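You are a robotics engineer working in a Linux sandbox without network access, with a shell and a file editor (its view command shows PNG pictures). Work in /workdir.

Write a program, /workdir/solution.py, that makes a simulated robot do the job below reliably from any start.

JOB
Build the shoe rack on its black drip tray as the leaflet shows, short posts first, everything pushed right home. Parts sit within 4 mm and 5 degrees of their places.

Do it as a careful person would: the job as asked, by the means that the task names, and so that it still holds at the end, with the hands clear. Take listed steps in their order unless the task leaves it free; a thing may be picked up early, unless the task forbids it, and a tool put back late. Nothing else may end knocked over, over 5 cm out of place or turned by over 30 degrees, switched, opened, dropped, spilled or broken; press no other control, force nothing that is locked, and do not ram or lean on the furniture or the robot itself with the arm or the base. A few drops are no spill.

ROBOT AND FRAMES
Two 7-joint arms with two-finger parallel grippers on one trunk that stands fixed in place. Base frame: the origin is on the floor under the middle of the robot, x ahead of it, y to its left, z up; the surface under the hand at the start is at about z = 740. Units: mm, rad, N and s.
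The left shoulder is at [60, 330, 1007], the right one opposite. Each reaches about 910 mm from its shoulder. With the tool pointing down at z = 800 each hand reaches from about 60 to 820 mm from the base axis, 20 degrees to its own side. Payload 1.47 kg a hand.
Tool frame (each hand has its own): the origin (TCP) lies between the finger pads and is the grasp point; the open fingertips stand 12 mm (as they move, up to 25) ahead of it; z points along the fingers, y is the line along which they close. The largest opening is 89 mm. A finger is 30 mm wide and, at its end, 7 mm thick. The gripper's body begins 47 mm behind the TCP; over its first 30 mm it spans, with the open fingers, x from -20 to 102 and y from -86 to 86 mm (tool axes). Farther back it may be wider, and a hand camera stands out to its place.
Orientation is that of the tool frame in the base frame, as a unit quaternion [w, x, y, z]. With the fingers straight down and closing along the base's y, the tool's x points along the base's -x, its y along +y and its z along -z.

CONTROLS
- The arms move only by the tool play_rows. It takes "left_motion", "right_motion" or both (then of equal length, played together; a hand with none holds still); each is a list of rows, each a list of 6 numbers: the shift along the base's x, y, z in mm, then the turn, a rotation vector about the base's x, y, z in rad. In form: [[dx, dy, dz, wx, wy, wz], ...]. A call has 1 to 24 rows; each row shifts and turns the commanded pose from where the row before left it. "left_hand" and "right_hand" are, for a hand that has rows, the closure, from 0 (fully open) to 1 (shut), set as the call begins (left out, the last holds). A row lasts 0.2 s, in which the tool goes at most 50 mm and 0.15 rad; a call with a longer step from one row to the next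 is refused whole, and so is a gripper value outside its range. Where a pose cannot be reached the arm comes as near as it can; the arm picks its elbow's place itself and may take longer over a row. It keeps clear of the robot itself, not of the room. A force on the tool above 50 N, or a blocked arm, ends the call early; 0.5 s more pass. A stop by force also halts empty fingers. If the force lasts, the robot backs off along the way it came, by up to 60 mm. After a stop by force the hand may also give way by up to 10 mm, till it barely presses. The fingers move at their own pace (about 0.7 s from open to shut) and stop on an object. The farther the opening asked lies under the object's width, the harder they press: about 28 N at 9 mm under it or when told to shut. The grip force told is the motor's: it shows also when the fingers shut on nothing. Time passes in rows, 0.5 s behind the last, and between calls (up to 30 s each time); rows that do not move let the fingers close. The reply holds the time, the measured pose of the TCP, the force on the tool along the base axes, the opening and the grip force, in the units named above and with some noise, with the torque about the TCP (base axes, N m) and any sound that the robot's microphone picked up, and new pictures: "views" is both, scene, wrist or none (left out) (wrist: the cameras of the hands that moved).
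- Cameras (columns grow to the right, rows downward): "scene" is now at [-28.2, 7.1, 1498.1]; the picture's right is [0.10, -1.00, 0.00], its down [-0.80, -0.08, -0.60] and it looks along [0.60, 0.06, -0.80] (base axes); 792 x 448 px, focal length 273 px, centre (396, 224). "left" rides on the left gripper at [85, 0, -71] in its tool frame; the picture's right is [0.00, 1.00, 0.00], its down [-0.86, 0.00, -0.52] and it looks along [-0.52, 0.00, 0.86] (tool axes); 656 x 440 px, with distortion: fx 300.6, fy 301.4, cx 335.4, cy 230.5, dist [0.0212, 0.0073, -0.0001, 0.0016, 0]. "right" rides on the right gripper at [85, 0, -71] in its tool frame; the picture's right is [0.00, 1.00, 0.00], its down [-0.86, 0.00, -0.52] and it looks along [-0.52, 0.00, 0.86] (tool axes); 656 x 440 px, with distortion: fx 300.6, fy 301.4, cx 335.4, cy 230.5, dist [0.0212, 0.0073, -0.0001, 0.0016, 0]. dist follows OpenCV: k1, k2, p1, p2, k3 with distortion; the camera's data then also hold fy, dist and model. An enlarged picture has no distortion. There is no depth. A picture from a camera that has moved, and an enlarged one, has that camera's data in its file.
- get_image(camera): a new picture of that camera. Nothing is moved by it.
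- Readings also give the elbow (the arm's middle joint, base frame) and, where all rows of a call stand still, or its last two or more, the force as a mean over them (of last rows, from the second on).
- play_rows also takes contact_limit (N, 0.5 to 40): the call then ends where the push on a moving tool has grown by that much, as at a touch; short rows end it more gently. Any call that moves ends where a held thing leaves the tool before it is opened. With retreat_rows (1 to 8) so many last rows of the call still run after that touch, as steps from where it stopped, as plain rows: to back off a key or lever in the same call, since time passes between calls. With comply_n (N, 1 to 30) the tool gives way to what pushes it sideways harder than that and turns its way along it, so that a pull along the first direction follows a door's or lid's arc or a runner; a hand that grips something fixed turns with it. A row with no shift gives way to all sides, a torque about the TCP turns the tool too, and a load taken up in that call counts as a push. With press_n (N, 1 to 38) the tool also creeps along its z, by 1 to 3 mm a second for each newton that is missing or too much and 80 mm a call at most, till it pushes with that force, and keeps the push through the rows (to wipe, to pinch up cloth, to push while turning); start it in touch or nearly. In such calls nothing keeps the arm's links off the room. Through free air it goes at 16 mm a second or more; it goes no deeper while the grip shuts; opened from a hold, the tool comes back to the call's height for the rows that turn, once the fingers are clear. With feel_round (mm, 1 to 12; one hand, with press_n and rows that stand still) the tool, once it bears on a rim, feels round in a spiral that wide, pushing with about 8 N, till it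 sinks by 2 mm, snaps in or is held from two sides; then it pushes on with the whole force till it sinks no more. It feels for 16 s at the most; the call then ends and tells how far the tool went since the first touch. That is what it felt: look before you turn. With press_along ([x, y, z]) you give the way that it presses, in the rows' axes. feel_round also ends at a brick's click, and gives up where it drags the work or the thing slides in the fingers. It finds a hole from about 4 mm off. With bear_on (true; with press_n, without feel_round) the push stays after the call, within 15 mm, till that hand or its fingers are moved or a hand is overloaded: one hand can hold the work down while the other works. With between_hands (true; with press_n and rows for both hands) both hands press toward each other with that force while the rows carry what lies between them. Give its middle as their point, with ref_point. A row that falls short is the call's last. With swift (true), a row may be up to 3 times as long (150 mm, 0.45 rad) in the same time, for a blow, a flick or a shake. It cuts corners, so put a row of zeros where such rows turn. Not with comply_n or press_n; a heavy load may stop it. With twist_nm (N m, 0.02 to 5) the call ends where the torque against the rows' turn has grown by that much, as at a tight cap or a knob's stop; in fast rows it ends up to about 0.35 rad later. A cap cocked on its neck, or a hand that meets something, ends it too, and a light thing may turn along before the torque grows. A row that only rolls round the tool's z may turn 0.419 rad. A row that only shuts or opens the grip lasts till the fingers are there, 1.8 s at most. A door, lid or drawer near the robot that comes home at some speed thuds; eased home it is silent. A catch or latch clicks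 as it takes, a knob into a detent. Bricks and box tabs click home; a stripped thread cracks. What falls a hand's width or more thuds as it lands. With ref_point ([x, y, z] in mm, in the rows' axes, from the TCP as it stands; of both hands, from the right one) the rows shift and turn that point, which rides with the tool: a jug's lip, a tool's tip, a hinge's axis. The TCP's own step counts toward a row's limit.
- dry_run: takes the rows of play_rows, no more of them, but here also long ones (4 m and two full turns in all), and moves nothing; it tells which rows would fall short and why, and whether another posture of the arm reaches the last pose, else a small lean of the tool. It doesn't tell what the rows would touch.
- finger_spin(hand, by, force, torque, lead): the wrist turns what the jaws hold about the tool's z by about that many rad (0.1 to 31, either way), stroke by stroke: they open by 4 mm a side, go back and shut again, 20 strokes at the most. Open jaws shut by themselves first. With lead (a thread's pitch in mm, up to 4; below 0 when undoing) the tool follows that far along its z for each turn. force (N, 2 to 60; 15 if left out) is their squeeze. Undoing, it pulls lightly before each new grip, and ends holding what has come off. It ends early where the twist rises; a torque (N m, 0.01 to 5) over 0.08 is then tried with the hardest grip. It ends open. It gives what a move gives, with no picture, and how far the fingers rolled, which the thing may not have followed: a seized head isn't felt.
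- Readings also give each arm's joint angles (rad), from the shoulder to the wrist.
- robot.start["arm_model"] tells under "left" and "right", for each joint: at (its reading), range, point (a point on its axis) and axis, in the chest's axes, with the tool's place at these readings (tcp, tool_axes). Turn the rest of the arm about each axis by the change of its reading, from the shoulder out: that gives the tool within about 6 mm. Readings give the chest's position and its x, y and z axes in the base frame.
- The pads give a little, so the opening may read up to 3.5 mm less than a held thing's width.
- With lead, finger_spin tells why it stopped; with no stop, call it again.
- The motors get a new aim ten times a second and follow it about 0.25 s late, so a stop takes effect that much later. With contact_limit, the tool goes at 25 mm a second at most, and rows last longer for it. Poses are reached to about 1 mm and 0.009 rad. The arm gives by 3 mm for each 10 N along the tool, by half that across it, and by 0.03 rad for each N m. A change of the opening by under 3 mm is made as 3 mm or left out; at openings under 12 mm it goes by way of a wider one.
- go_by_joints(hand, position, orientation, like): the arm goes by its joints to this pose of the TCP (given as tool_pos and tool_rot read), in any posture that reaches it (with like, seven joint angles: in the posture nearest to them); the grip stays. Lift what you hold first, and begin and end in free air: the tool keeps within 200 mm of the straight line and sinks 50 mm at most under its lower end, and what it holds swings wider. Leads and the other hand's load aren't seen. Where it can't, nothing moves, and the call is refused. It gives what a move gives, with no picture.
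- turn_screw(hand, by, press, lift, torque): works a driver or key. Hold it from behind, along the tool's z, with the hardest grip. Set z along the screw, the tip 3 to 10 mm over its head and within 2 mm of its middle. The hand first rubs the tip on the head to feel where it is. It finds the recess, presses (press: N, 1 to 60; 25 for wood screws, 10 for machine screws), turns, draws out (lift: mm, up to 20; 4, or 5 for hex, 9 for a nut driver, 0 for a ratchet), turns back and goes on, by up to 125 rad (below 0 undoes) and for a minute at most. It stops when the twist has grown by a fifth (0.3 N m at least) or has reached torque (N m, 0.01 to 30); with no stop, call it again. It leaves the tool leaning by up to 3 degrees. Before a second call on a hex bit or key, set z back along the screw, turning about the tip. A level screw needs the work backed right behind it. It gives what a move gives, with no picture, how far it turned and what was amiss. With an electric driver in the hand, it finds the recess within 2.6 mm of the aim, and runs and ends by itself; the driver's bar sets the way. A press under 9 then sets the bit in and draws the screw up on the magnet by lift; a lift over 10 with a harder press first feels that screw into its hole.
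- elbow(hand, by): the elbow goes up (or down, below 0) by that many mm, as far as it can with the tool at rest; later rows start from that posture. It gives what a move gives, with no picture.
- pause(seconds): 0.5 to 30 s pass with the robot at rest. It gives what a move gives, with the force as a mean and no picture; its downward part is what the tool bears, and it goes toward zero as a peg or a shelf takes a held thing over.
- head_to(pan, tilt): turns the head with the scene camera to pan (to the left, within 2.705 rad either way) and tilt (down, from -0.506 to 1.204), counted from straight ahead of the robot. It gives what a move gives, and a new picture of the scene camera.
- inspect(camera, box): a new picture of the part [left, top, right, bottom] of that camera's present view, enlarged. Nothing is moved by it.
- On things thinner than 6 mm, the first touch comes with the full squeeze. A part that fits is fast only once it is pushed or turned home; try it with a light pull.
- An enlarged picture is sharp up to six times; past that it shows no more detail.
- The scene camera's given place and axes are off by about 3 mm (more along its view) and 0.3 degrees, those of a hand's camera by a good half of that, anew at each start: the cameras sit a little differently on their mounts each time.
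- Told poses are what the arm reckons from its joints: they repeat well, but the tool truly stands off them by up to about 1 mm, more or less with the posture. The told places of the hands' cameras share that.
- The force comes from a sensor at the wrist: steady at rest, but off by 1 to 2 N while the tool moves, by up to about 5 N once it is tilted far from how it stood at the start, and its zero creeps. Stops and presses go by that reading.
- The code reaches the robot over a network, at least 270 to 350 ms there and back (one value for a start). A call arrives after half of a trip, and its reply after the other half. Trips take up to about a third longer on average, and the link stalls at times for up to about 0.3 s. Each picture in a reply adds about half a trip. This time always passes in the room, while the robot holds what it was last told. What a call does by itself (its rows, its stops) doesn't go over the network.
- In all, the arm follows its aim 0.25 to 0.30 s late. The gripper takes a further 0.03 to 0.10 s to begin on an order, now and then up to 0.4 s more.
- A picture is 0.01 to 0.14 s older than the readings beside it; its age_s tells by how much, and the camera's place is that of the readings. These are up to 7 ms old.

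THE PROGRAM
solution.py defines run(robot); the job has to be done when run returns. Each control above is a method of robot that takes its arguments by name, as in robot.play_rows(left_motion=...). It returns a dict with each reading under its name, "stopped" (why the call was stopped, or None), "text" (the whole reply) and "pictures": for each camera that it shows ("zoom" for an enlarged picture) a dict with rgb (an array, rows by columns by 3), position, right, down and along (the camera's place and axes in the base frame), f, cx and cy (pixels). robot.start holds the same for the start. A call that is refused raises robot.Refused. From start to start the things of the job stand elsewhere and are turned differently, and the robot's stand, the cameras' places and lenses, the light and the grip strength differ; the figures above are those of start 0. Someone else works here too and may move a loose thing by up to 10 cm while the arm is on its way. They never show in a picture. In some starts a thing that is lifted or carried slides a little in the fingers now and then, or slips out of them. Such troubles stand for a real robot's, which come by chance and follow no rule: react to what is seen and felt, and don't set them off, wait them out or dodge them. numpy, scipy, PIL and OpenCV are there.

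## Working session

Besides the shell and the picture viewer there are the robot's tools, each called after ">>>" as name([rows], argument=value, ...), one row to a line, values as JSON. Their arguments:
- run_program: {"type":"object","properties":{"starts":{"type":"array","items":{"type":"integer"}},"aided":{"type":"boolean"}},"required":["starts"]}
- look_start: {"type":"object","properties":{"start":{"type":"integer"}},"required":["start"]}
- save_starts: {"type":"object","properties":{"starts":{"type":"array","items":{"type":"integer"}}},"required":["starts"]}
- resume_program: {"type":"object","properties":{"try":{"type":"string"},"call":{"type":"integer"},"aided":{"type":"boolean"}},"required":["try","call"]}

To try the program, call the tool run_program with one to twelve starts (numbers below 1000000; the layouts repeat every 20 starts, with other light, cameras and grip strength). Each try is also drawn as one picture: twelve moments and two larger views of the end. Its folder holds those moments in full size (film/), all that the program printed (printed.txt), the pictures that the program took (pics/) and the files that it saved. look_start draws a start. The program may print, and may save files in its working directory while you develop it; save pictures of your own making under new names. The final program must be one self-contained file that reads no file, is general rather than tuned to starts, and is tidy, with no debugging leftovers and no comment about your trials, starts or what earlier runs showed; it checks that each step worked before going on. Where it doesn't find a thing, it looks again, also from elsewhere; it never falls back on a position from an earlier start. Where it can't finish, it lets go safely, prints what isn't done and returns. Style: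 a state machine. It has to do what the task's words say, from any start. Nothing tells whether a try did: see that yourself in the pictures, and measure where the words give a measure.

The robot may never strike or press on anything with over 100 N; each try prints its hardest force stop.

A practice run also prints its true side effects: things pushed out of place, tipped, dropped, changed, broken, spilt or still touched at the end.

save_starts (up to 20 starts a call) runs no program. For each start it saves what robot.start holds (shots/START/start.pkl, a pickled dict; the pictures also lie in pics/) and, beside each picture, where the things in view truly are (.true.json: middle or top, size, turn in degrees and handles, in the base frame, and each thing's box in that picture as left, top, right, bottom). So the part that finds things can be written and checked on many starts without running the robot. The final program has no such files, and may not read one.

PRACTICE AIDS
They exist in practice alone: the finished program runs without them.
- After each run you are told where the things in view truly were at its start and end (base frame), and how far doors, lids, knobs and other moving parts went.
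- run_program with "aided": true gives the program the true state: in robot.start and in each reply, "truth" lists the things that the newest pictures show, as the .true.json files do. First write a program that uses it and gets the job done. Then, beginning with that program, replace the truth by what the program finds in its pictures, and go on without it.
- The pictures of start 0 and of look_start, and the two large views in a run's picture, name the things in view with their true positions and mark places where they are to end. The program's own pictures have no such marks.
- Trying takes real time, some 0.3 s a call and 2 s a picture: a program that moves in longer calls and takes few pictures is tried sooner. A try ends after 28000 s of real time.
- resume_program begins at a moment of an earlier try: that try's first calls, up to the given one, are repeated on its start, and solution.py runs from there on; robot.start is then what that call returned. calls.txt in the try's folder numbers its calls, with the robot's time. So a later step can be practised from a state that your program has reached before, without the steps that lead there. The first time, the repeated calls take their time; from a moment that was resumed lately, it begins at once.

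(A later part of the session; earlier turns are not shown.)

```bash
cd /workdir; cat src/d_hand.py
```

```text
# ---------------------------------------------------------------------------------- hands

@functools.cache
def gripper_balls(opening):
    """The gripper with its camera, in the tool frame."""
    pad, tip = opening / 2, 24.5 - 12.5 * (max(opening - 20, 0) / 69) ** 2
    link = np.linspace((pad + 11, tip - 45), (min(pad + 44, 78), -50), 6)
    finger = np.array([*box_balls((-15, pad + 1, tip - 15), (15, pad + 7, tip - 1), 8),
                       *box_balls((-15, pad + 1, tip - 50), (15, pad + 13, tip - 15), 12),
                       *((x, y, z, 10) for x in (-8, 8) for y, z in (*link, (link[-1, 0], -66)))])
    return np.array([*finger, *finger * [1, -1, 1, 1],
                     *box_balls((-23, -52, -77), (23, 52, -48), 13),
                     *box_balls((-53, -20, -110), (-30, 20, -73), 13),
                     *box_balls((70, -16, -97), (108, 16, -58), 13),
                     *((0, y, z, 38) for y in (-20, 20) for z in (-95, -125)),
                     *((0, 0, z, 50) for z in (-160, -200, -240))])


class Hand:
    """One arm with its gripper and wrist camera."""

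    STRETCH, FOLD = 649, 185            # how far the wrist can be from the shoulder
    TWIST = (-170, 115)                 # of the left hand from straight out; the right mirrors it
    REST = [-1.85, 1.0, 2.25, 1.9, -0.8, 1.9, 0.3]
    MARGIN = 18

    def __init__(self, robot, name):
        self.robot, self.name = robot, name
        self.side = 1 if name == "left" else -1
        self.reading = dict(robot.start)
        self.shoulder = np.add(robot.start["chest position"], (60, 330 * self.side, 0))
        self.home = np.array([400, 480 * self.side, 1120, 0, 10, 0], float)
        self.heading = 0.0
        self.at_home = False
        self.load = None                # balls of the held part in the tool frame
        self.camera = Picture(robot.start["pictures"][name])
        self.mount = (self.camera.eye - self.pose[:3]) @ attitude(self.pose)
        self.view_axes = self.camera.axes @ attitude(self.pose)
        self.mount_error = None         # shift and rotation vector in the tool frame

    @property
    def pose(self):
        w, x, y, z = self.reading[f"{self.name}_tool_rot"]
        turn = Rotation.from_matrix(Rotation.from_quat([x, y, z, w]).as_matrix() @ FINGERS_DOWN)
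        heading, roll, nod = turn.as_euler("ZXY", degrees=True)
        heading = self.heading + wrap(heading - self.heading)
        return np.array([*self.reading[f"{self.name}_tool_pos"], heading, -nod, roll])

    @property
    def opening(self):
        return self.reading[f"{self.name}_finger_gap"]

    # What the arm can reach, and the room that it takes.

    def azimuth(self, poses):
        offset = poses[..., :2] - self.shoulder[:2]
        return np.degrees(np.arctan2(offset[..., 1], offset[..., 0]))

    def twist(self, poses):
        middle = np.mean(self.TWIST)
        return middle + wrap(self.side * (poses[..., 3] - self.azimuth(poses)) - middle)

    def unwound(self, pose):
        """The same pose, with the heading that lies within the wrist's range."""
        return np.array([*pose[:3], self.azimuth(pose) + self.side * self.twist(pose), *pose[4:]])

    def wrist(self, poses):
        along = attitude(poses)[:, :, 2]
        flange = poses[:, :3] - 247 * along
        back = self.shoulder - flange
        return flange + 76 * unit(back - along * (back * along).sum(1, keepdims=True))

    def spare(self, poses):
        """How much farther out and how much farther in the wrist could go."""
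        offset = self.wrist(poses) - self.shoulder
        from_base = np.hypot(np.hypot(offset[:, 0], offset[:, 1]), np.maximum(offset[:, 2], 0))
        return self.STRETCH - np.linalg.norm(offset, axis=1), from_base - self.FOLD

    def strain(self, poses):
        """How awkward each pose is for the arm; infinite if out of reach."""
        (outward, inward), twist = self.spare(poses), self.twist(poses)
        strain = (np.maximum(60 - outward, 0) + np.maximum(50 - inward, 0)) / 30
        strain += ((twist - np.mean(self.TWIST) / 2) / 120) ** 2
        reachable = (outward > 12) & (inward > 0) & (twist > self.TWIST[0]) & (twist < self.TWIST[1])
        return np.where(reachable, strain, np.inf)

    def tool_balls(self):
        balls = gripper_balls(round(self.opening))
        return balls if self.load is None else np.vstack([balls, self.load])

    def body(self, poses, balls):
        """The tool's balls at each pose, with the wrist and the lowest that the forearm can lie."""
        wrist = self.wrist(poses)
        back = unit(self.shoulder - wrist)
        arm = [np.c_[wrist + step * back, np.full(len(poses), 68)] for step in (0, 60, 120, 180)]
        return np.hstack([carried(balls, poses), np.stack(arm, 1)])

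    # Moving.

    def call(self, control, **arguments):
        try:
            reply = getattr(self.robot, control)(**arguments)
        except self.robot.Refused as refusal:
            raise Trouble(f"{control} was refused: {refusal}") from refusal
        self.reading.update(reply)
        return reply

    def play(self, rows, **options):
        """Plays rows; returns whether they ended early at a touch that was allowed for."""
        self.at_home = False
        for first in range(0, len(rows), 24):
            motion = np.array(rows[first:first + 24], float).tolist()
            stopped = self.call("play_rows", **{f"{self.name}_motion": motion}, **options)["stopped"]
            self.heading = self.pose[3]
            if self.load is not None and self.opening < 10:
                self.load = None
                raise Trouble("the part slipped out of the fingers")
            if stopped and not options.keys() & {"contact_limit", "press_n"}:
                raise Trouble(f"the {self.name} arm was stopped: {stopped}")
            if stopped:
                return True
        return False

    def glide(self, path, **options):
        """Goes through the poses, starting and ending gently."""
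        path = np.vstack([self.pose, path])
        steps = np.abs(np.diff(path, axis=0))
        lengths = np.maximum(np.linalg.norm(steps[:, :3], axis=1) / 34, steps[:, 3:].sum(1) / 5.8)
        marks = np.r_[0, np.cumsum(lengths)]
        share = np.linspace(0, 1, int(marks[-1]) + 2)
        eased = (share - 0.4 * np.sin(2 * np.pi * share) / (2 * np.pi)) * marks[-1]
        poses = np.array([np.interp(eased, marks, column) for column in path.T]).T
        turns = attitude(poses[1:]) @ attitude(poses[:-1]).transpose(0, 2, 1)
        rows = np.hstack([np.diff(poses[:, :3], axis=0), Rotation.from_matrix(turns).as_rotvec()])
        return self.play(rows, **options)

    def travel(self, goal, solids):
        """Goes up, round the shoulder and over everything, to the goal or to just above it."""
        start, goal = self.pose, self.unwound(goal)
        path = np.linspace(start, goal, 16)
        angle = np.radians(np.linspace(*self.azimuth(path[[0, -1]]), len(path)))
        outward = np.c_[np.cos(angle), np.sin(angle)]
        radius = np.linspace(*np.hypot(*(path[[0, -1], :2] - self.shoulder[:2]).T), len(path))
        for _ in range(3):
            path[:, :2] = self.shoulder[:2] + radius[:, None] * outward
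            balls = self.body(path, self.tool_balls())
            level = max(pose[2] + lift_needed(b, solids, self.MARGIN) for pose, b in zip(path, balls))
            path[:, 2] = np.maximum(np.linspace(start[2], goal[2], len(path)), level)
            far, near = self.spare(path[1:-1])
            radius[1:-1] += np.maximum(-near, 0) - np.maximum(12 - far, 0)
        if path[0, 2] > start[2] + 3:
            self.glide(path[:1])
        self.glide(path[1:])
        if np.linalg.norm(self.pose[:3] - path[-1, :3]) > 8:
            raise Trouble(f"the {self.name} arm fell short of its goal")

    def line_up(self, goal, solids):
        """Comes to rest exactly above the goal."""
        self.travel(goal, solids)
        above = self.unwound(goal)
        above[2] = self.pose[2]
        self.glide([above])

    def lower(self, z, limit):
        """Goes straight down to this height or till it touches; returns whether it touched."""
        drop = self.pose[2] - z
        count = int(abs(drop) / 10) + 1
        return self.play([[0, 0, -drop / count, 0, 0, 0]] * count, contact_limit=limit)

    def step_over(self, goal, lift):
        """Eases the held part off what it rests on, shifts it above the goal and lowers it there."""
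        start, above = self.pose + lift * RISE, self.unwound(goal)
        above[2] = start[2]
        self.glide([start])
        self.glide([above])
        self.lower(goal[2] - 1, 2.5)

    def press(self, force, circle=None, **options):
        """Pushes straight down, at will going round a small circle and back to its middle."""
        path = [yawed((circle, 0, 0), yaw) for yaw in range(0, 405, 45)] if circle is not None else []
        steps = np.diff([(0, 0, 0), *path, *[(0, 0, 0)] * 3], axis=0)
        self.play(np.hstack([steps, 0 * steps]), press_n=force, press_along=[0, 0, -1], **options)

    def open_to(self, opening):
        self.play([[0] * 6], **{f"{self.name}_hand": 1 - opening / FULL_OPENING})

    def rise(self, solids):
        """Goes straight up till the hand is clear, and opens it wide if it is empty."""
        balls = self.tool_balls()
        if self.load is None:
            balls = np.vstack([balls, gripper_balls(FULL_OPENING)])
        lift = lift_needed(self.body(self.pose[None], balls), solids, self.MARGIN)
        if lift > 1:
            self.glide([self.pose + lift * RISE])
        if self.load is None and self.opening < FULL_OPENING - 5:
            self.open_to(FULL_OPENING)

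    def go_home(self, solids=None):
        """Parks the arm in its usual posture, by way of rows when the solids are known."""
        if self.at_home:
            return
        if solids is not None:
            self.rise(solids)
            self.travel(self.home, solids)
        x, y, z, w = Rotation.from_matrix(attitude(self.home)).as_quat().tolist()
        self.call("go_by_joints", hand=self.name, position=self.home[:3].tolist(),
                  orientation=[w, x, y, z], like=self.REST)
        self.heading, self.at_home = self.home[3], True

    # Looking.

    def free_sights(self):
        """Directions in the tool frame in which the camera looks past the fingers and their load."""
        grid = itertools.product(np.linspace(-0.72, 0.72, 25), np.linspace(-0.48, 0.48, 17), [1])
        sights = unit(np.array(list(grid)) @ self.view_axes)
        balls = self.tool_balls() - (*self.mount, 0)
        balls = balls[balls[:, :3] @ self.view_axes[2] > 35]
        apart = np.linalg.norm(sights[:, None] - unit(balls[:, :3]), axis=2)
        return sights[(apart > (balls[:, 3] + 3) / np.linalg.norm(balls[:, :3], axis=1) + 0.12).all(1)]

    def viewpoint(self, point, work, solids, slant, leeway):
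        """A pose with a free, steep view of the point; with leeway its angles may leave the work's."""
        sights, distances = self.free_sights(), np.arange(135, 440, 25)
        choices = [work[3:]]
        if leeway:
            choices += [(work[3] + turn, tilt, 0) for turn in range(-135, 181, 45) for tilt in (15, 30)]
        options = []
        for angles in choices:
            turn = attitude([0, 0, 0, *angles])
            rays = -sights @ turn.T
            costs = (4 * np.linalg.norm(rays[:, :2] / np.maximum(rays[:, 2:], 0.1) - slant, axis=1)
                     + 2 * np.linalg.norm(sights - self.view_axes[2], axis=1)
                     + np.abs(angles - work[3:]) @ [1 / 120, 1 / 50, 1 / 50])
            for index in np.argsort(costs)[:60]:
                options += [(costs[index] + distance / 150, *rays[index],
                             *(point + distance * rays[index] - turn @ self.mount), *angles)
                            for distance in distances]
        costs, rays, poses = np.split(np.array(options), [1, 4], axis=1)
        costs = costs[:, 0] + self.strain(poses) / 3
        for index in np.argsort(costs)[:np.isfinite(costs).sum()]:
            ray = np.c_[point + np.outer(np.arange(30, 200, 10), rays[index]), np.zeros(17)]
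            if clearance(ray, solids) > 9 and clearance(
                    self.body(poses[[index]], self.tool_balls()), solids) > self.MARGIN + 3:
                return poses[index]
        raise Unseen(f"the {self.name} camera has no free view of {np.round(point)}")

    def corrected(self, data):
        picture = Picture(data)
        if self.mount_error is not None:
            turn = attitude(self.pose)
            picture.eye += turn @ self.mount_error[:3]
            picture.axes = Rotation.from_rotvec(turn @ self.mount_error[3:]).apply(picture.axes)
        return picture

    def picture(self):
        return self.corrected(self.call("get_image", camera=self.name)["pictures"][self.name])

    def close_up(self, point, work, solids, slant=(0, 0), span=50, leeway=True):
        """Moves the camera over the point and takes an enlarged picture of its surroundings."""
        self.travel(self.viewpoint(point, work, solids, slant, leeway), solids)
        local = self.view_axes @ ((point - self.pose[:3]) @ attitude(self.pose) - self.mount)
        size = np.array(self.camera.rgb.shape[1::-1])
        half = size * np.clip(self.camera.focal[0] * span / local[2] / size[1], 0.09, 0.5)
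        centre = self.camera.centre + self.camera.focal * local[:2] / local[2]
        centre = np.clip(centre, half, size - half)
        box = np.r_[centre - half, centre + half].round().astype(int).tolist()
        return self.corrected(self.call("inspect", camera=self.name, box=box)["pictures"]["zoom"])

    def sight(self, mark, work, solids, slant=(0, 0), leeway=True):
        """Finds the mark, from another side if need be; returns the camera's place and the mark's."""
        for aside, search in (((0, 0), 14), ((-0.1, -0.1 * self.side), 22)):
            picture = self.close_up(mark.point, work, solids, np.add(slant, aside), search + 32,
                                    leeway)
            point = picture.find(mark, search)
            if point is not None:
                return picture.eye, point
        raise Unseen(f"nothing is to be seen where expected at {np.round(mark.point)}")

    def calibrate(self, mark, solids):
        """Finds how the camera really sits on the hand, from views of one mark from many sides."""
        views = []
        for twist, tilt, slant in ((0, 30, 0), (70, 25, 0), (70, 8, 0.3), (0, 8, -0.3),
                                   (-70, 30, -0.3), (-70, 8, 0), (-140, 8, 0)):
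            work = np.array([*mark.point, self.azimuth(mark.point) + self.side * twist, tilt, 0])
            eye, point = self.sight(mark, work, solids, yawed((slant, 0, 0), work[3])[:2], False)
            views.append((attitude(self.pose), eye, point))
            mark = mark._replace(point=point)

        def misfit(guess):
            error, target = guess[:6], mark.point + guess[6:]
            misses = []
            for turn, eye, point in views:
                ray = unit(Rotation.from_rotvec(turn @ error[3:]).apply(point - eye))
                misses.append(np.cross(target - eye - turn @ error[:3], ray) / 0.15)
            return np.r_[np.ravel(misses), error / np.repeat([1.2, 0.002], 3), guess[8] / 0.7]

        fit = least_squares(misfit, np.zeros(9), x_scale="jac")
        self.fit = fit
        if np.abs(fit.fun).max() > 10:
            raise Trouble(f"the {self.name} camera's views of the tray disagree")
        self.mount_error = fit.x[:6]
```

```bash
cd /workdir; cat src/e_job.py
```

```text
# ---------------------------------------------------------------------------------- the job

class State(enum.Enum):
    SURVEY = "survey"
    CALIBRATE = "calibrate"
    COUNT_POSTS = "count_posts"
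    PLAN = "plan"
    FETCH = "fetch"
    AIM = "aim"
    SEAT = "seat"
    CHECK = "check"
    PUT_BACK = "put_back"
    SET_ASIDE = "set_aside"
    FINISH = "finish"
    DONE = "done"


@dataclass
class Move:
    """One part's way from where it is to a slot or, with no slot, to a handier place."""

    cost: float
    hand: Hand
    hold: Hold
    part: Part
    take: Spin
    goal: Part
    put: Spin
    slot: Slot = None
    entries: list = None


class Builder:
    MOST_TROUBLES = 14
    PROUD = 5.5         # a held part that stays this much too high has not gone in
    TABLE_TOP = (500, 0, 0, 900, 1500, 0, TABLE)
    # Where each hand stops for the survey: x, y toward its own side, and two tilts.
    STATIONS = {"left": ((400, 480, 5, 44), (490, 290, 44, 5), (420, 80, 5, 44)),
                "right": ((420, 400, 5, 44), (490, 150, 44, 5))}

    def __init__(self, robot):
        self.hands = [Hand(robot, "left"), Hand(robot, "right")]
        self.todo = list(leaflet())
        self.built = []
        self.loose = []
        self.tray = self.holder = self.map = self.move = None
        self.troubles = 0
        self.failures = Counter()

    def run(self, state=State.SURVEY):
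        while state is not State.DONE:
            try:
                state = getattr(self, state.value)()
            except Trouble as trouble:
                print(f"{state.value}: {trouble}")
                state = self.recover(state)

    def recover(self, failed):
        """The state to go on with after trouble."""
        self.troubles += 1
        move = self.move
        if move is not None:
            self.failures[move.hand, type(move.part), move.hold] += 1
            if move.hand.load is not None:
                return State.SET_ASIDE if failed is State.PUT_BACK else State.PUT_BACK
        return State.DONE if failed is State.FINISH else self.fresh_start()

    def fresh_start(self):
        return State.SURVEY if self.troubles < self.MOST_TROUBLES else State.FINISH

    def solids(self, without=None, ahead=0):
        """All that stands in the way now, or once so many more slots are filled."""
        placed = [slot.part(self.tray) for slot in self.built + self.todo[:ahead]]
        things = [self.tray, self.holder, *self.loose, *placed]
        return np.vstack([self.TABLE_TOP, *(t.solids() for t in things if t is not without)])

    def clear_hands(self):
        for hand in sorted(self.hands, key=lambda hand: hand.pose[2]):
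            hand.go_home(None if self.tray is None else self.solids())

    # Finding things.

    def survey(self):
        """Maps the table with both wrist cameras, each time from slightly other places."""
        self.move = None
        self.clear_hands()
        shift = 25 * np.array([np.sin(2.4 * self.troubles), np.sin(1.3 * self.troubles)])
        pictures = []
        for hand in self.hands:
            for x, y, *tilts in self.STATIONS[hand.name]:
                for tilt in tilts:
                    hand.glide([[x + shift[0], hand.side * y + shift[1], hand.home[2], 0, tilt, 0]])
                    pictures.append(hand.picture())
            hand.glide([hand.home])
        self.map = Survey(pictures)
        tray, holder = self.map.tray(), self.map.holder()
        if tray is None or holder is None:
            raise Trouble("the tray or the post holder is not to be seen")
        if self.tray is not None and abs(wrap(tray.yaw - self.tray.yaw)) > 90:
            tray.yaw += 180
        if self.tray is None or tray.distance(self.tray) > 9:
            self.tray = tray
        self.holder = holder
        self.loose = [part for part in self.map.rails_and_tubes()
                      if beside(part.middle, tray.solids()).min() > 0]
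        if any(issubclass(slot.kind, Post) for slot in self.todo):
            self.loose += holder.posts(LongPost)
        return State.CALIBRATE

    def calibrate(self):
        for hand in self.hands:
            if hand.mount_error is None:
                self.clear_hands()
                socket = min(self.tray.marks(), key=lambda mark: np.linalg.norm(
                    mark.point[:2] - (520, 150 * hand.side)))
                hand.calibrate(socket, self.solids())
        return State.COUNT_POSTS

    def count_posts(self):
        """Looks which holes of the holder have a long post, a short one or none."""
        if any(issubclass(slot.kind, Post) for slot in self.todo):
            self.clear_hands()
            hand, solids, found = self.hands[0], self.solids(), []
            for posts in zip(self.holder.posts(LongPost), self.holder.posts(ShortPost)):
                top = posts[0].marks()[0].point
                picture = hand.close_up(top, np.r_[top, 0, 20, 0], solids, span=55)
                for post in posts:
                    mark = post.marks()[0]
                    point = picture.find(mark, 14)
                    if point is not None:
                        post.follow([mark.point], [point])
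                        found.append(post)
                        break
            self.loose = [part for part in self.loose if not isinstance(part, Post)] + found
        return State.PLAN

    def look(self, marks, work):
        """Where close looks show the marks; of four, one may stay unseen."""
        solids, seen = self.solids(), []
        for mark in marks:
            try:
                seen.append(self.move.hand.sight(mark, work, solids)[1])
            except Unseen:
                if len(marks) < 4 or any(point is None for point in seen):
                    raise
                seen.append(None)
        return seen

    @staticmethod
    def pin_down(thing, marks, seen, tolerance):
        """Corrects a thing's place by where the marks that go with it are seen."""
        pairs = [(mark.point, point) for mark, point in zip(marks, seen) if point is not None]
        if thing.follow(*zip(*pairs)) > tolerance:
            raise Trouble(f"what is seen does not fit the {thing.name}")

    # Planning.

    def grips(self, site, ahead=0):
        """For each hand and hold that suits a part at this site: its cost and the best spin."""
        solids = self.solids(site, ahead)
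        ceiling = solids[:, 6].max() + Hand.MARGIN + site.half_height - site.middle[2]
        solids = solids[beside(site.middle, solids) < 450]
        wall = self.map.left_edge + 60
        balls = gripper_balls(site.opening)
        best = {}
        for hold in site.holds:
            poses = np.array([site.stance(hold, spin) for spin in site.spins])
            taste = ((hold.tilt - 25) / 35) ** 2 + abs(hold.offset) / 60 + np.abs(poses[:, 5]) / 50
            for hand in self.hands:
                costs = taste + np.maximum(hand.strain(poses),
                                           hand.strain(poses + max(ceiling, 40) * RISE))
                costs += 2 * self.failures[hand, type(site), hold]
                for index in np.argsort(costs):
                    least = best.get((hand, hold), (np.inf,))[0]
                    if costs[index] >= least:
                        break
                    body = hand.body(poses[[index]], balls)
                    gap = min(clearance(body, solids), wall - (body[..., 1] + body[..., 3]).max())
                    cost = costs[index] + max(9 - gap, 0) / 3
                    if gap > 1.5 and cost < least:
                        best[hand, hold] = cost, site.spins[index]
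        return best

    @staticmethod
    def best_move(part, takes, goal, puts):
        moves = (Move(takes[key][0] + puts[key][0], *key, part, takes[key][1], goal, puts[key][1])
                 for key in takes if key in puts)
        return min(moves, key=lambda move: move.cost, default=None)

    def plan(self):
        """Chooses the part for the next slot, leaving suitable ones for the later slots."""
        if not self.todo:
            return State.FINISH
        self.move = None
        kind = self.todo[0].kind
        parts = [part for part in self.loose if type(part) is kind]
        if not parts:
            raise Trouble(f"no {kind.name} is to be seen")
        moves = []
        for ahead, slot in enumerate(self.todo):
            if slot.kind is kind and len(moves) < len(parts):
                goal = slot.part(self.tray)
                puts = self.grips(goal, ahead)
                moves.append([self.best_move(part, self.grips(part, ahead), goal, puts)
                              for part in parts])
        costs = np.array([[move.cost if move else 20.0 for move in row] for row in moves])
        costs[0] *= 1.5
        self.move = moves[0][linear_sum_assignment(costs)[1][0]]
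        if self.move is None:
            self.move = self.detour(parts, self.todo[0].part(self.tray))
        else:
            self.move.slot = self.todo[0]
        return State.FETCH

    def detour(self, parts, goal):
        """A move to a free spot on the table from which a part can go on to the goal."""
        kind, solids, options = type(goal), self.solids()[1:], []
        takes, puts = [self.grips(part) for part in parts], self.grips(goal)
        spots = [kind((x, y, TABLE + kind.half_height), yaw) for x in range(300, 800, 40)
                 for y in range(-500, 700, 40) for yaw in range(0, 360, 30)]
        spots.sort(key=lambda spot: np.linalg.norm(spot.middle[:2] - (450, 200)))
        for spot in spots:
            outline = spot.at(np.array(kind.balls)[:, :3])
            if self.map.room(outline) < 40 or beside(outline, solids).min() < 40:
                continue
            grips = self.grips(spot)
            onward = self.best_move(spot, grips, goal, puts)
            if onward is not None:
                moves = (self.best_move(*source, spot, grips) for source in zip(parts, takes))
                options += [(move.cost + onward.cost, move) for move in moves if move]
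            if len(options) > 60:
                break
        if not options:
            raise Trouble(f"neither hand can bring a {kind.name} to its place")
        return min(options, key=lambda option: option[0])[1]

    # Handling.

    def fetch(self):
        move = self.move
        hand, part = move.hand, move.part
        self.clear_hands()
        seen = self.look(part.marks(), part.stance(move.hold, move.take))
        self.pin_down(part, part.marks(), seen, 2.5)
        pose = part.stance(move.hold, move.take)
        hand.open_to(part.opening)
        hand.line_up(pose, self.solids())
        if hand.lower(pose[2], 6) and hand.pose[2] > pose[2] + 3:
            raise Trouble(f"the fingers met something above the {part.name}")
        hand.open_to(0)
        if abs(hand.opening - part.width) > 3:
            hand.open_to(part.opening)
            raise Trouble(f"the fingers did not close on the {part.name}")
        self.loose.remove(part)
        hand.load = part.load(pose)
        hand.rise(self.solids())
        return State.AIM

    def aim(self):
        """Measures the seats with the part in hand."""
        move, slot = self.move, self.move.slot
        move.entries = [move.goal]
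        if slot is not None:
            marks = slot.marks(self.tray)
            seen = self.look(marks, move.goal.stance(move.hold, move.put))
            if not slot.sways:
                self.pin_down(self.tray, marks, seen, 4)
            move.goal, move.entries = slot.part(self.tray), slot.entries(self.tray, seen)
        return State.SEAT

    def set_down(self, places, spin):
        """Works the held part into its seat, trying it at these places; returns whether it is in."""
        hand = self.move.hand
        first, *others = [place.stance(self.move.hold, spin) for place in places]
        hand.line_up(first, self.solids())
        hand.lower(first[2] - 1, 2.5)
        searches = ({"circle": 0}, {"circle": 1.5}, {"circle": 3}, {"feel_round": 4})
        for attempt in others or searches:
            if hand.pose[2] < first[2] + self.PROUD:
                break
            if others:
                hand.step_over(attempt, 5)
            else:
                hand.press(8, **attempt)
        return hand.pose[2] < first[2] + self.PROUD

    def let_go(self):
        self.move.hand.load = None
        self.move.hand.open_to(self.move.part.opening)

    def seat(self):
        """Puts the part in, draws it and whatever carries it square, and pushes it home."""
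        move, hand = self.move, self.move.hand
        if not self.set_down(move.entries, move.put):
            raise Trouble(f"the {move.part.name} does not go into its seat")
        pose = move.goal.stance(move.hold, move.put)
        if len(move.goal.marks()) > 1 and np.abs(wrap(hand.pose - pose) * [1, 1, 0, 2, 0, 0]).max() > 1.3:
            hand.step_over(pose, 3)
        hand.press(move.part.push)
        self.let_go()
        if move.slot is None:
            self.loose.append(move.goal)
            return State.PLAN
        self.built.append(self.todo.pop(0))
        return State.CHECK

    def check(self):
        """Measures the height of the placed part from two sides."""
        hand, part, solids = self.move.hand, self.move.goal, self.solids()
        hand.rise(solids)
        work = part.stance(self.move.hold, self.move.put)
        for mark in part.marks():
            try:
                sights = [hand.sight(mark, work, solids, yawed((slant, 0, 0), mark.yaw)[:2])
                          for slant in (-0.18, 0.18)]
            except Unseen as e:
                print("   check", e)
                continue
            point = crossing([(eye, unit(seen - eye)) for eye, seen in sights])
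            print("   check", np.round(yawed(point - mark.point, -self.tray.yaw), 1))
        print(f"{self.move.slot.label}: in place")
        return State.PLAN

    def put_back(self):
        self.set_down([self.move.part], self.move.take)
        self.let_go()
        self.loose.append(self.move.part)
        return self.fresh_start()

    def set_aside(self):
        """Lowers a part that cannot be put back onto whatever is under it."""
        try:
            self.move.hand.lower(TABLE, 3)
        finally:
            self.let_go()
        return self.fresh_start()

    def finish(self):
        print("Not done: " + ", ".join(slot.label for slot in self.todo) if self.todo
              else "The rack is built.")
        self.clear_hands()
        return State.DONE


def run(robot):
    Builder(robot).run()
```

```bash
cd /workdir; cat src/c_vision.py; cat ksim.py; cat kin.py; cat build.sh; head -c 3500 src/z_dev.py | cut -c1-200
```

```text
# ---------------------------------------------------------------------------------- vision

class Picture:
    def __init__(self, data):
        self.rgb = data["rgb"].astype(np.float32)
        self.eye = np.array(data["position"], float)
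        self.axes = np.array([data["right"], data["down"], data["along"]], float)
        self.focal = np.array([data["f"], data.get("fy", data["f"])])
        self.centre = np.array([data["cx"], data["cy"]])
        self.distortion = np.zeros(5) if data.get("dist") is None else data["dist"]

    def pixels(self, points):
        local = (points - self.eye) @ self.axes.T
        depth = np.maximum(local[..., 2], 1)
        x, y = np.clip(local[..., 0] / depth, -2, 2), np.clip(local[..., 1] / depth, -2, 2)
        k1, k2, p1, p2, k3 = self.distortion
        r2 = x * x + y * y
        gain = 1 + r2 * (k1 + r2 * (k2 + r2 * k3))
        bent = np.stack([x * gain + 2 * p1 * x * y + p2 * (r2 + 2 * x * x),
                         y * gain + 2 * p2 * x * y + p1 * (r2 + 2 * y * y)], -1)
        return (self.centre - 0.5 + self.focal * bent).astype(np.float32)

    def sample(self, image, points):
        """What an image of this picture's size shows at a grid of points; NaN outside it."""
        return cv2.remap(image, self.pixels(points), None, cv2.INTER_LINEAR, borderValue=np.nan)

    def find(self, mark, search, step=0.2):
        """Where the mark lies in its level plane, by a vote of its edges; None if nowhere."""
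        line = np.arange(-search - 24, search + 24 + step / 2, step)
        grid = mark.point + np.stack(np.meshgrid(line, line, 0), -1)[:, :, 0]
        flat = self.sample(self.rgb[..., mark.pattern.channel].copy(), grid)
        slope_y, slope_x = np.nan_to_num(np.gradient(
            np.log(cv2.GaussianBlur(flat, (0, 0), 0.3 / step) + 20), step))
        sight = mark.point - self.eye
        points = yawed(mark.pattern.points, mark.yaw)
        points = (points - np.outer(points[:, 2], sight / sight[2])) / step + len(line) // 2
        half = round(search / step)
        votes = np.zeros((2 * half + 1, 2 * half + 1), np.float32)
        for point, (x, y, _) in zip(points, yawed(mark.pattern.brighter, mark.yaw)):
            slope = sum(share * cv2.getRectSubPix(image, votes.shape, point[:2])
                        for share, image in ((x, slope_x), (y, slope_y)))
            votes += slope / (np.abs(slope) + 0.15) / len(points)
        self.score = votes.max()
        if votes.max() < 0.5:
            return None
        _, blobs = cv2.connectedComponents((votes > 0.8 * votes.max()).astype(np.uint8))
        weights = (votes - 0.8 * votes.max()) * (blobs == blobs.flat[votes.argmax()])
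        row, column = (np.indices(votes.shape) * weights).sum((1, 2)) / weights.sum()
        return mark.point + step * np.array([column - half, row - half, 0])


class Survey:
    """Maps of the table from several pictures: a place is filled if no picture sees through it."""

    CELL = 2.0
    GRID = np.stack(np.meshgrid(np.arange(160, 1000, CELL), np.arange(-750, 900, CELL), 0,
                                indexing="ij"), -1)[:, :, 0].astype(np.float32)
    FINGER_ROW = 270

    def __init__(self, pictures):
        self.views = [(picture, self.channels(picture)) for picture in pictures]
        bare = cv2.medianBlur((self.hull("grey", TABLE + 4) < 0.3).astype(np.uint8), 5)
        self.free = self.CELL * cv2.distanceTransform(bare, cv2.DIST_L2, 3)
        self.left_edge = self.GRID[self.free > 15][:, 1].max(initial=600) + 15

    def channels(self, picture):
        """How far each pixel is from the table's yellow, and how black, blue or wooden."""
        rgb = cv2.GaussianBlur(picture.rgb, (0, 0), 0.7)
        rgb[self.FINGER_ROW:] = np.nan
        red, green, blue = np.moveaxis(rgb, -1, 0)
        total = red + green + blue + 30
        yellow = ((red + green) / 2 - blue) / total
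        table = yellow > 0.8 * np.nanpercentile(yellow, 93)
        grey = np.clip(1 - yellow / max(np.median(yellow[table]), 0.15), 0, 1)
        dark = np.clip(2 - 2 * red / np.median(red[table]), 0, 1)
        blueness = np.clip(5 * (blue - red) / total, 0, 1)
        channels = {"grey": grey, "blue": blueness, "black": grey * dark * (1 - blueness**2),
                    "wood": np.clip(1.5 - 4 * np.abs(grey - 0.45), 0, 1) * (1 - dark)}
        return {name: image.astype(np.float32) for name, image in channels.items()}

    def layers(self, channel, z):
        return np.array([picture.sample(channels[channel], self.GRID + z * UP)
                         for picture, channels in self.views])

    def hull(self, channel, z):
        return np.nan_to_num(np.fmin.reduce(self.layers(channel, z)), nan=1.0)

    def mean(self, channel, z):
        layers = self.layers(channel, z)
        return np.nansum(layers, 0) / np.maximum(np.isfinite(layers).sum(0, np.float32), 1)

    def narrow(self, plan, width):
        """Keeps what is narrower than this on a map."""
        disc = cv2.getStructuringElement(cv2.MORPH_ELLIPSE, (round(width / self.CELL) | 1,) * 2)
        return cv2.morphologyEx(plan, cv2.MORPH_TOPHAT, disc)

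    def room(self, points):
        """How far the bare table reaches round all of these points."""
        cells = np.round((points[:, :2] - self.GRID[0, 0, :2]) / self.CELL).astype(int)
        return self.free[tuple(np.clip(cells, 0, np.array(self.free.shape) - 1).T)].min()

    def match(self, kind, z, plan, yaws, least):
        """Yields things of this kind whose outline stands out on the map, the clearest first."""
        span = max(abs(x) + length + width + radius
                   for x, _, length, width, radius, _ in kind.shape) + 14
        line = np.arange(-(span // self.CELL), span // self.CELL + 1) * self.CELL
        patch = np.stack(np.meshgrid(line, line, indexing="ij"), -1)
        best, best_yaw = np.zeros_like(plan), np.zeros_like(plan)
        for yaw in yaws:
            gap = beside(patch, kind((0, 0, 0), yaw).solids()).min(-1)
            inside, around = (gap < -0.5) * 1.0, ((gap > 2) & (gap < 12)) * 1.0
            score = cv2.filter2D(plan, -1, inside / inside.sum() - around / around.sum())
            best_yaw[score > best] = yaw
            best = np.maximum(best, score)
        while best.max() > least:
            cell = np.unravel_index(best.argmax(), best.shape)
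            thing = kind(self.GRID[cell] + z * UP, best_yaw[cell])
            thing.score = best.max()
            best[beside(self.GRID, thing.solids()).min(-1) < 18] = 0
            yield thing

    def tray(self):
        plan = self.mean("black", TABLE + 10)
        return next(self.match(Tray, TABLE, plan, np.arange(-90, 90, 2), 0.4), None)

    def holder(self):
        plan = self.narrow(self.mean("wood", TABLE + 28), 80)
        return next(self.match(Holder, TABLE, plan, np.arange(-90, 90, 2), 0.3), None)

    def rails_and_tubes(self):
        bars = self.narrow(self.hull("grey", TABLE + 22), 60)
        blue = self.mean("blue", TABLE + 22) > 0.3
        yield from self.match(Rail, TABLE + 22, bars * blue, np.arange(0, 360, 3), 0.5)
        yield from self.match(Tube, TABLE + 20, bars * ~blue, np.arange(-90, 90, 1.5), 0.42)


# kinematic stand-in for the robot: joint limits, wall and forearm clearance over whole builds
import sys,time
exec(open('t_plan.py').read().split("if __name__")[0])
from kin import Arm
class Fake:
    Refused=type('Refused',(Exception,),{})
    def __init__(s,start):
        s.start=start; s.arm={n:Arm(start,n) for n in('left','right')}; s.q={n:np.array(start[n+'_joint angles']) for n in s.arm}; s.gap={n:89 for n in s.arm}
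        s.stat=dict(wall=1e9,lim=1e9,j6=9,short=[],fore=1e9,rows=0,up=0); s.B=None
    def read(s,n,stopped=None):
        x,R,P,_=s.arm[n].fk(s.q[n]); a,b,c,w=Rotation.from_matrix(R).as_quat()
        return {n+'_tool_pos':x.tolist(),n+'_tool_rot':[w,a,b,c],n+'_finger_gap':s.gap[n],n+'_joint angles':s.q[n].tolist(),n+'_elbow':P[3].tolist(),'stopped':stopped}
    def play_rows(s,**k):
        n='left' if 'left_motion' in k else 'right'; a=s.arm[n]; x,R,_,_=a.fk(s.q[n]); S=s.B.solids()[1:]
        if n+'_hand' in k:
            s.gap[n]=89*(1-k[n+'_hand']) or s.B.move.part.width
        for r in k[n+'_motion']:
            x=x+r[:3]; R=Rotation.from_rotvec(r[3:]).as_matrix()@R; s.stat['rows']+=1
            if not np.any(r): continue
            s.q[n],e=a.ik(s.q[n],x,R); q=s.q[n]; F=a.forearm(q); st=s.stat
            lim=np.minimum(q-a.rng[:,0],a.rng[:,1]-q); lim[3]=9
            if lim.min()<st['lim']: st['lim']=lim.min(); st['limat']=(n[0],int(lim.argmin())+1,len(s.B.built))
            w=s.B.map.left_edge+100-max(p[1] for p in F)
            if w<st['wall']: st['wall']=w; st['wallat']=int(np.argmax([p[1] for p in F]))
            st['j6']=min(st['j6'],q[5])
            st['fore']=min(st['fore'],clearance(np.c_[np.linspace(F[1],F[2],8),np.full(8,50)],S))
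        e=np.linalg.norm(a.fk(s.q[n])[0]-x); ang=Rotation.from_matrix(a.fk(s.q[n])[1]@R.T).magnitude()
        if e>3 or ang>0.02: s.stat['short'].append((n[0],len(s.B.built),round(e),round(ang,2),np.round(s.q[n],1).tolist()))
        return s.read(n)
    def go_by_joints(s,hand,position,orientation,like):
        w,a,b,c=orientation; old=s.q[hand]; s.q[hand],e=s.arm[hand].ik(like,np.array(position),Rotation.from_quat([a,b,c,w]).as_matrix(),200)
        s.stat['up']=max(s.stat['up'],np.abs(old-s.q[hand]).max() if s.B.built else 0); s.homeq=s.q[hand]; return s.read(hand)
def fake_sight(self,mark,work,solids,slant=(0,0),leeway=True):
    self.travel(self.viewpoint(mark.point,work,solids,slant,leeway),solids)
    return self.pose[:3]+attitude(self.pose)@self.mount,mark.point
Hand.sight=fake_sight
_print=print
MSG=[]
def print(*a,**k):
    if 'in place' not in str(a[0]) and 'check' not in str(a[0]) and 'built' not in str(a[0]): MSG.append(str(a[0]))
def sim(k):
    B=setup(k); r=Fake(B.hands[0].robot.start); r.B=B; MSG.clear()
    for h in B.hands: h.robot=r; h.reading.update(r.read(h.name))
    B.MOST_TROUBLES=4; B.survey=lambda: State.PLAN
    B.run(State.CALIBRATE if False else State.PLAN); st=r.stat
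    _print(k,'wall %.0f(%d) lim %.2f%s j6 %.2f fore %.0f reset %.1f rows %d'%(st['wall'],st['wallat'],st['lim'],st['limat'],st['j6'],st['fore'],st['up'],st['rows']),st['short'][:2],*MSG[:3],flush=True)
    return r
if __name__=='__main__':
    if sys.argv[1]!='-': Hand.REST=eval(sys.argv[1])
    for k in map(int,sys.argv[2:]): r=sim(k)
    _print('home',r.homeq.round(2),r.arm['left'].forearm(r.q['left'])[0].round())
import pickle,numpy as np
from scipy.spatial.transform import Rotation as Ro
class Arm:
    def __init__(s,start,name):
        m=start['arm_model'][name]; s.at=np.array(m['at']); s.rng=np.array(m['range']); c=np.array(start['chest position'])
        s.P=np.array(m['point'])+c; s.A=np.array(m['axis']); s.A/=np.linalg.norm(s.A,axis=1,keepdims=True); s.tcp=np.array(m['tcp'])+c
        s.R0=Ro.from_matrix(np.array(m['tool_axes']).T).as_matrix()
        s.K=[np.array([[0,-a[2],a[1]],[a[2],0,-a[0]],[-a[1],a[0],0]]) for a in s.A]
    def fk(s,q):
        R=np.eye(3); t=np.zeros(3); P=[];A=[]
        for i in range(7):
            P.append(R@s.P[i]+t); A.append(R@s.A[i]); d=q[i]-s.at[i]; K=s.K[i]
            r=np.eye(3)+np.sin(d)*K+(1-np.cos(d))*K@K
            t=t+R@(s.P[i]-r@s.P[i]); R=R@r
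        return R@s.tcp+t,R@s.R0,np.array(P),np.array(A)
    def ik(s,q,p,R,n=30,W=np.ones(7),lim=True):
        q=np.array(q,float)
        for _ in range(n):
            x,r,P,A=s.fk(q); E=R@r.T
            w=np.array([E[2,1]-E[1,2],E[0,2]-E[2,0],E[1,0]-E[0,1]])/2
            if np.trace(E)<2: w=Ro.from_matrix(E).as_rotvec()
            e=np.r_[(p-x)/300,w]
            if np.abs(e).max()<3e-4: break
            J=np.vstack([np.cross(A,x-P).T/300,A.T])*W
            dq=W*(J.T@np.linalg.solve(J@J.T+1e-4*np.eye(6),e)); q+=dq/max(1,np.abs(dq).max()/0.1)
            if lim: q=np.clip(q,s.rng[:,0],s.rng[:,1])
        return q,np.linalg.norm(p-x)
    def forearm(s,q):
        x,r,P,A=s.fk(q); d=A[4]*np.sign(A[4]@(P[4]-P[3])); return P[3],P[4]-342.5*d,P[4]
#!/bin/bash
cd /workdir
cat src/a_geometry.py src/b_parts.py src/c_vision.py src/d_hand.py src/e_job.py > solution.py
for f in "$@"; do cat src/$f.py >> solution.py; done
python3 -m py_compile solution.py && wc -l solution.py
def set_down(self, places, spin):
    pose = places[0].stance(self.move.hold, spin)
    log("  set_down at", r1(pose), "shifts", [r1(yawed(p.middle - self.move.goal.middle, -self.tray.yaw)[:2]) for p in places[:4]], "yaw", round(wrap(places[0].yaw - self.move.goal.yaw), 1))
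    ok = _sd(self, places, spin)
    log("  height", round(self.move.hand.pose[2] - pose[2], 1), "pose off", r1(wrap(self.move.hand.pose - pose)))
    return ok

def set_down(self, places, spin):
    pose = places[0].stance(self.move.hold, spin)
    log("  set_down at", r1(pose), "shifts", [r1(yawed(p.middle - self.move.goal.middle, -self.tray.yaw)[:2]) for p in places[:4]], "yaw", round(wrap(places[0].yaw - self.move.goal.yaw), 1))
    ok = _sd(self, places, spin)
    log("  height", round(self.move.hand.pose[2] - pose[2], 1), "pose off", r1(wrap(self.move.hand.pose - pose)))
    return ok

def set_down(self, places, spin):
    pose = places[0].stance(self.move.hold, spin)
    log("  set_down at", r1(pose), "shifts", [r1(yawed(p.middle - self.move.goal.middle, -self.tray.yaw)[:2]) for p in places[:4]], "yaw", round(wrap(places[0].yaw - self.move.goal.yaw), 1))
    ok = _sd(self, places, spin)
    log("  height", round(self.move.hand.pose[2] - pose[2], 1), "pose off", r1(wrap(self.move.hand.pose - pose)))
    return ok
#def set_down(self, places, spin):
    pose = places[0].stance(self.move.hold, spin)
    log("  set_down at", r1(pose), "shifts", [r1(yawed(p.middle - self.move.goal.middle, -self.tray.yaw)[:2]) for p in places[:4]], "yaw", round(wrap(places[0].yaw - self.move.goal.yaw), 1))
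    ok = _sd(self, places, spin)
    log("  height", round(self.move.hand.pose[2] - pose[2], 1), "pose off", r1(wrap(self.move.hand.pose - pose)))
    return ok
 def set_down(self, places, spin):
    pose = places[0].stance(self.move.hold, spin)
    log("  set_down at", r1(pose), "shifts", [r1(yawed(p.middle - self.move.goal.middle, -self.tray.yaw)[:2]) for p in places[:4]], "yaw", round(wrap(places[0].yaw - self.move.goal.yaw), 1))
    ok = _sd(self, places, spin)
    log("  height", round(self.move.hand.pose[2] - pose[2], 1), "pose off", r1(wrap(self.move.hand.pose - pose)))
    return ok
=def set_down(self, places, spin):
    pose = places[0].stance(self.move.hold, spin)
    log("  set_down at", r1(pose), "shifts", [r1(yawed(p.middle - self.move.goal.middle, -self.tray.yaw)[:2]) for p in places[:4]], "yaw", round(wrap(places[0].yaw - self.move.goal.yaw), 1))
    ok = _sd(self, places, spin)
    log("  height", round(self.move.hand.pose[2] - pose[2], 1), "pose off", r1(wrap(self.move.hand.pose - pose)))
    return ok
=def set_down(self, places, spin):
    pose = places[0].stance(self.move.hold, spin)
    log("  set_down at", r1(pose), "shifts", [r1(yawed(p.middle - self.move.goal.middle, -self.tray.yaw)[:2]) for p in places[:4]], "yaw", round(wrap(places[0].yaw - self.move.goal.yaw), 1))
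    ok = _sd(self, places, spin)
    log("  height", round(self.move.hand.pose[2] - pose[2], 1), "pose off", r1(wrap(self.move.hand.pose - pose)))
    return ok
=def set_down(self, places, spin):
    pose = places[0].stance(self.move.hold, spin)
    log("  set_down at", r1(pose), "shifts", [r1(yawed(p.middle - self.move.goal.middle, -self.tray.yaw)[:2]) for p in places[:4]], "yaw", round(wrap(places[0].yaw - self.move.goal.yaw), 1))
    ok = _sd(self, places, spin)
    log("  height", round(self.move.hand.pose[2] - pose[2], 1), "pose off", r1(wrap(self.move.hand.pose - pose)))
    return ok
=def 
```

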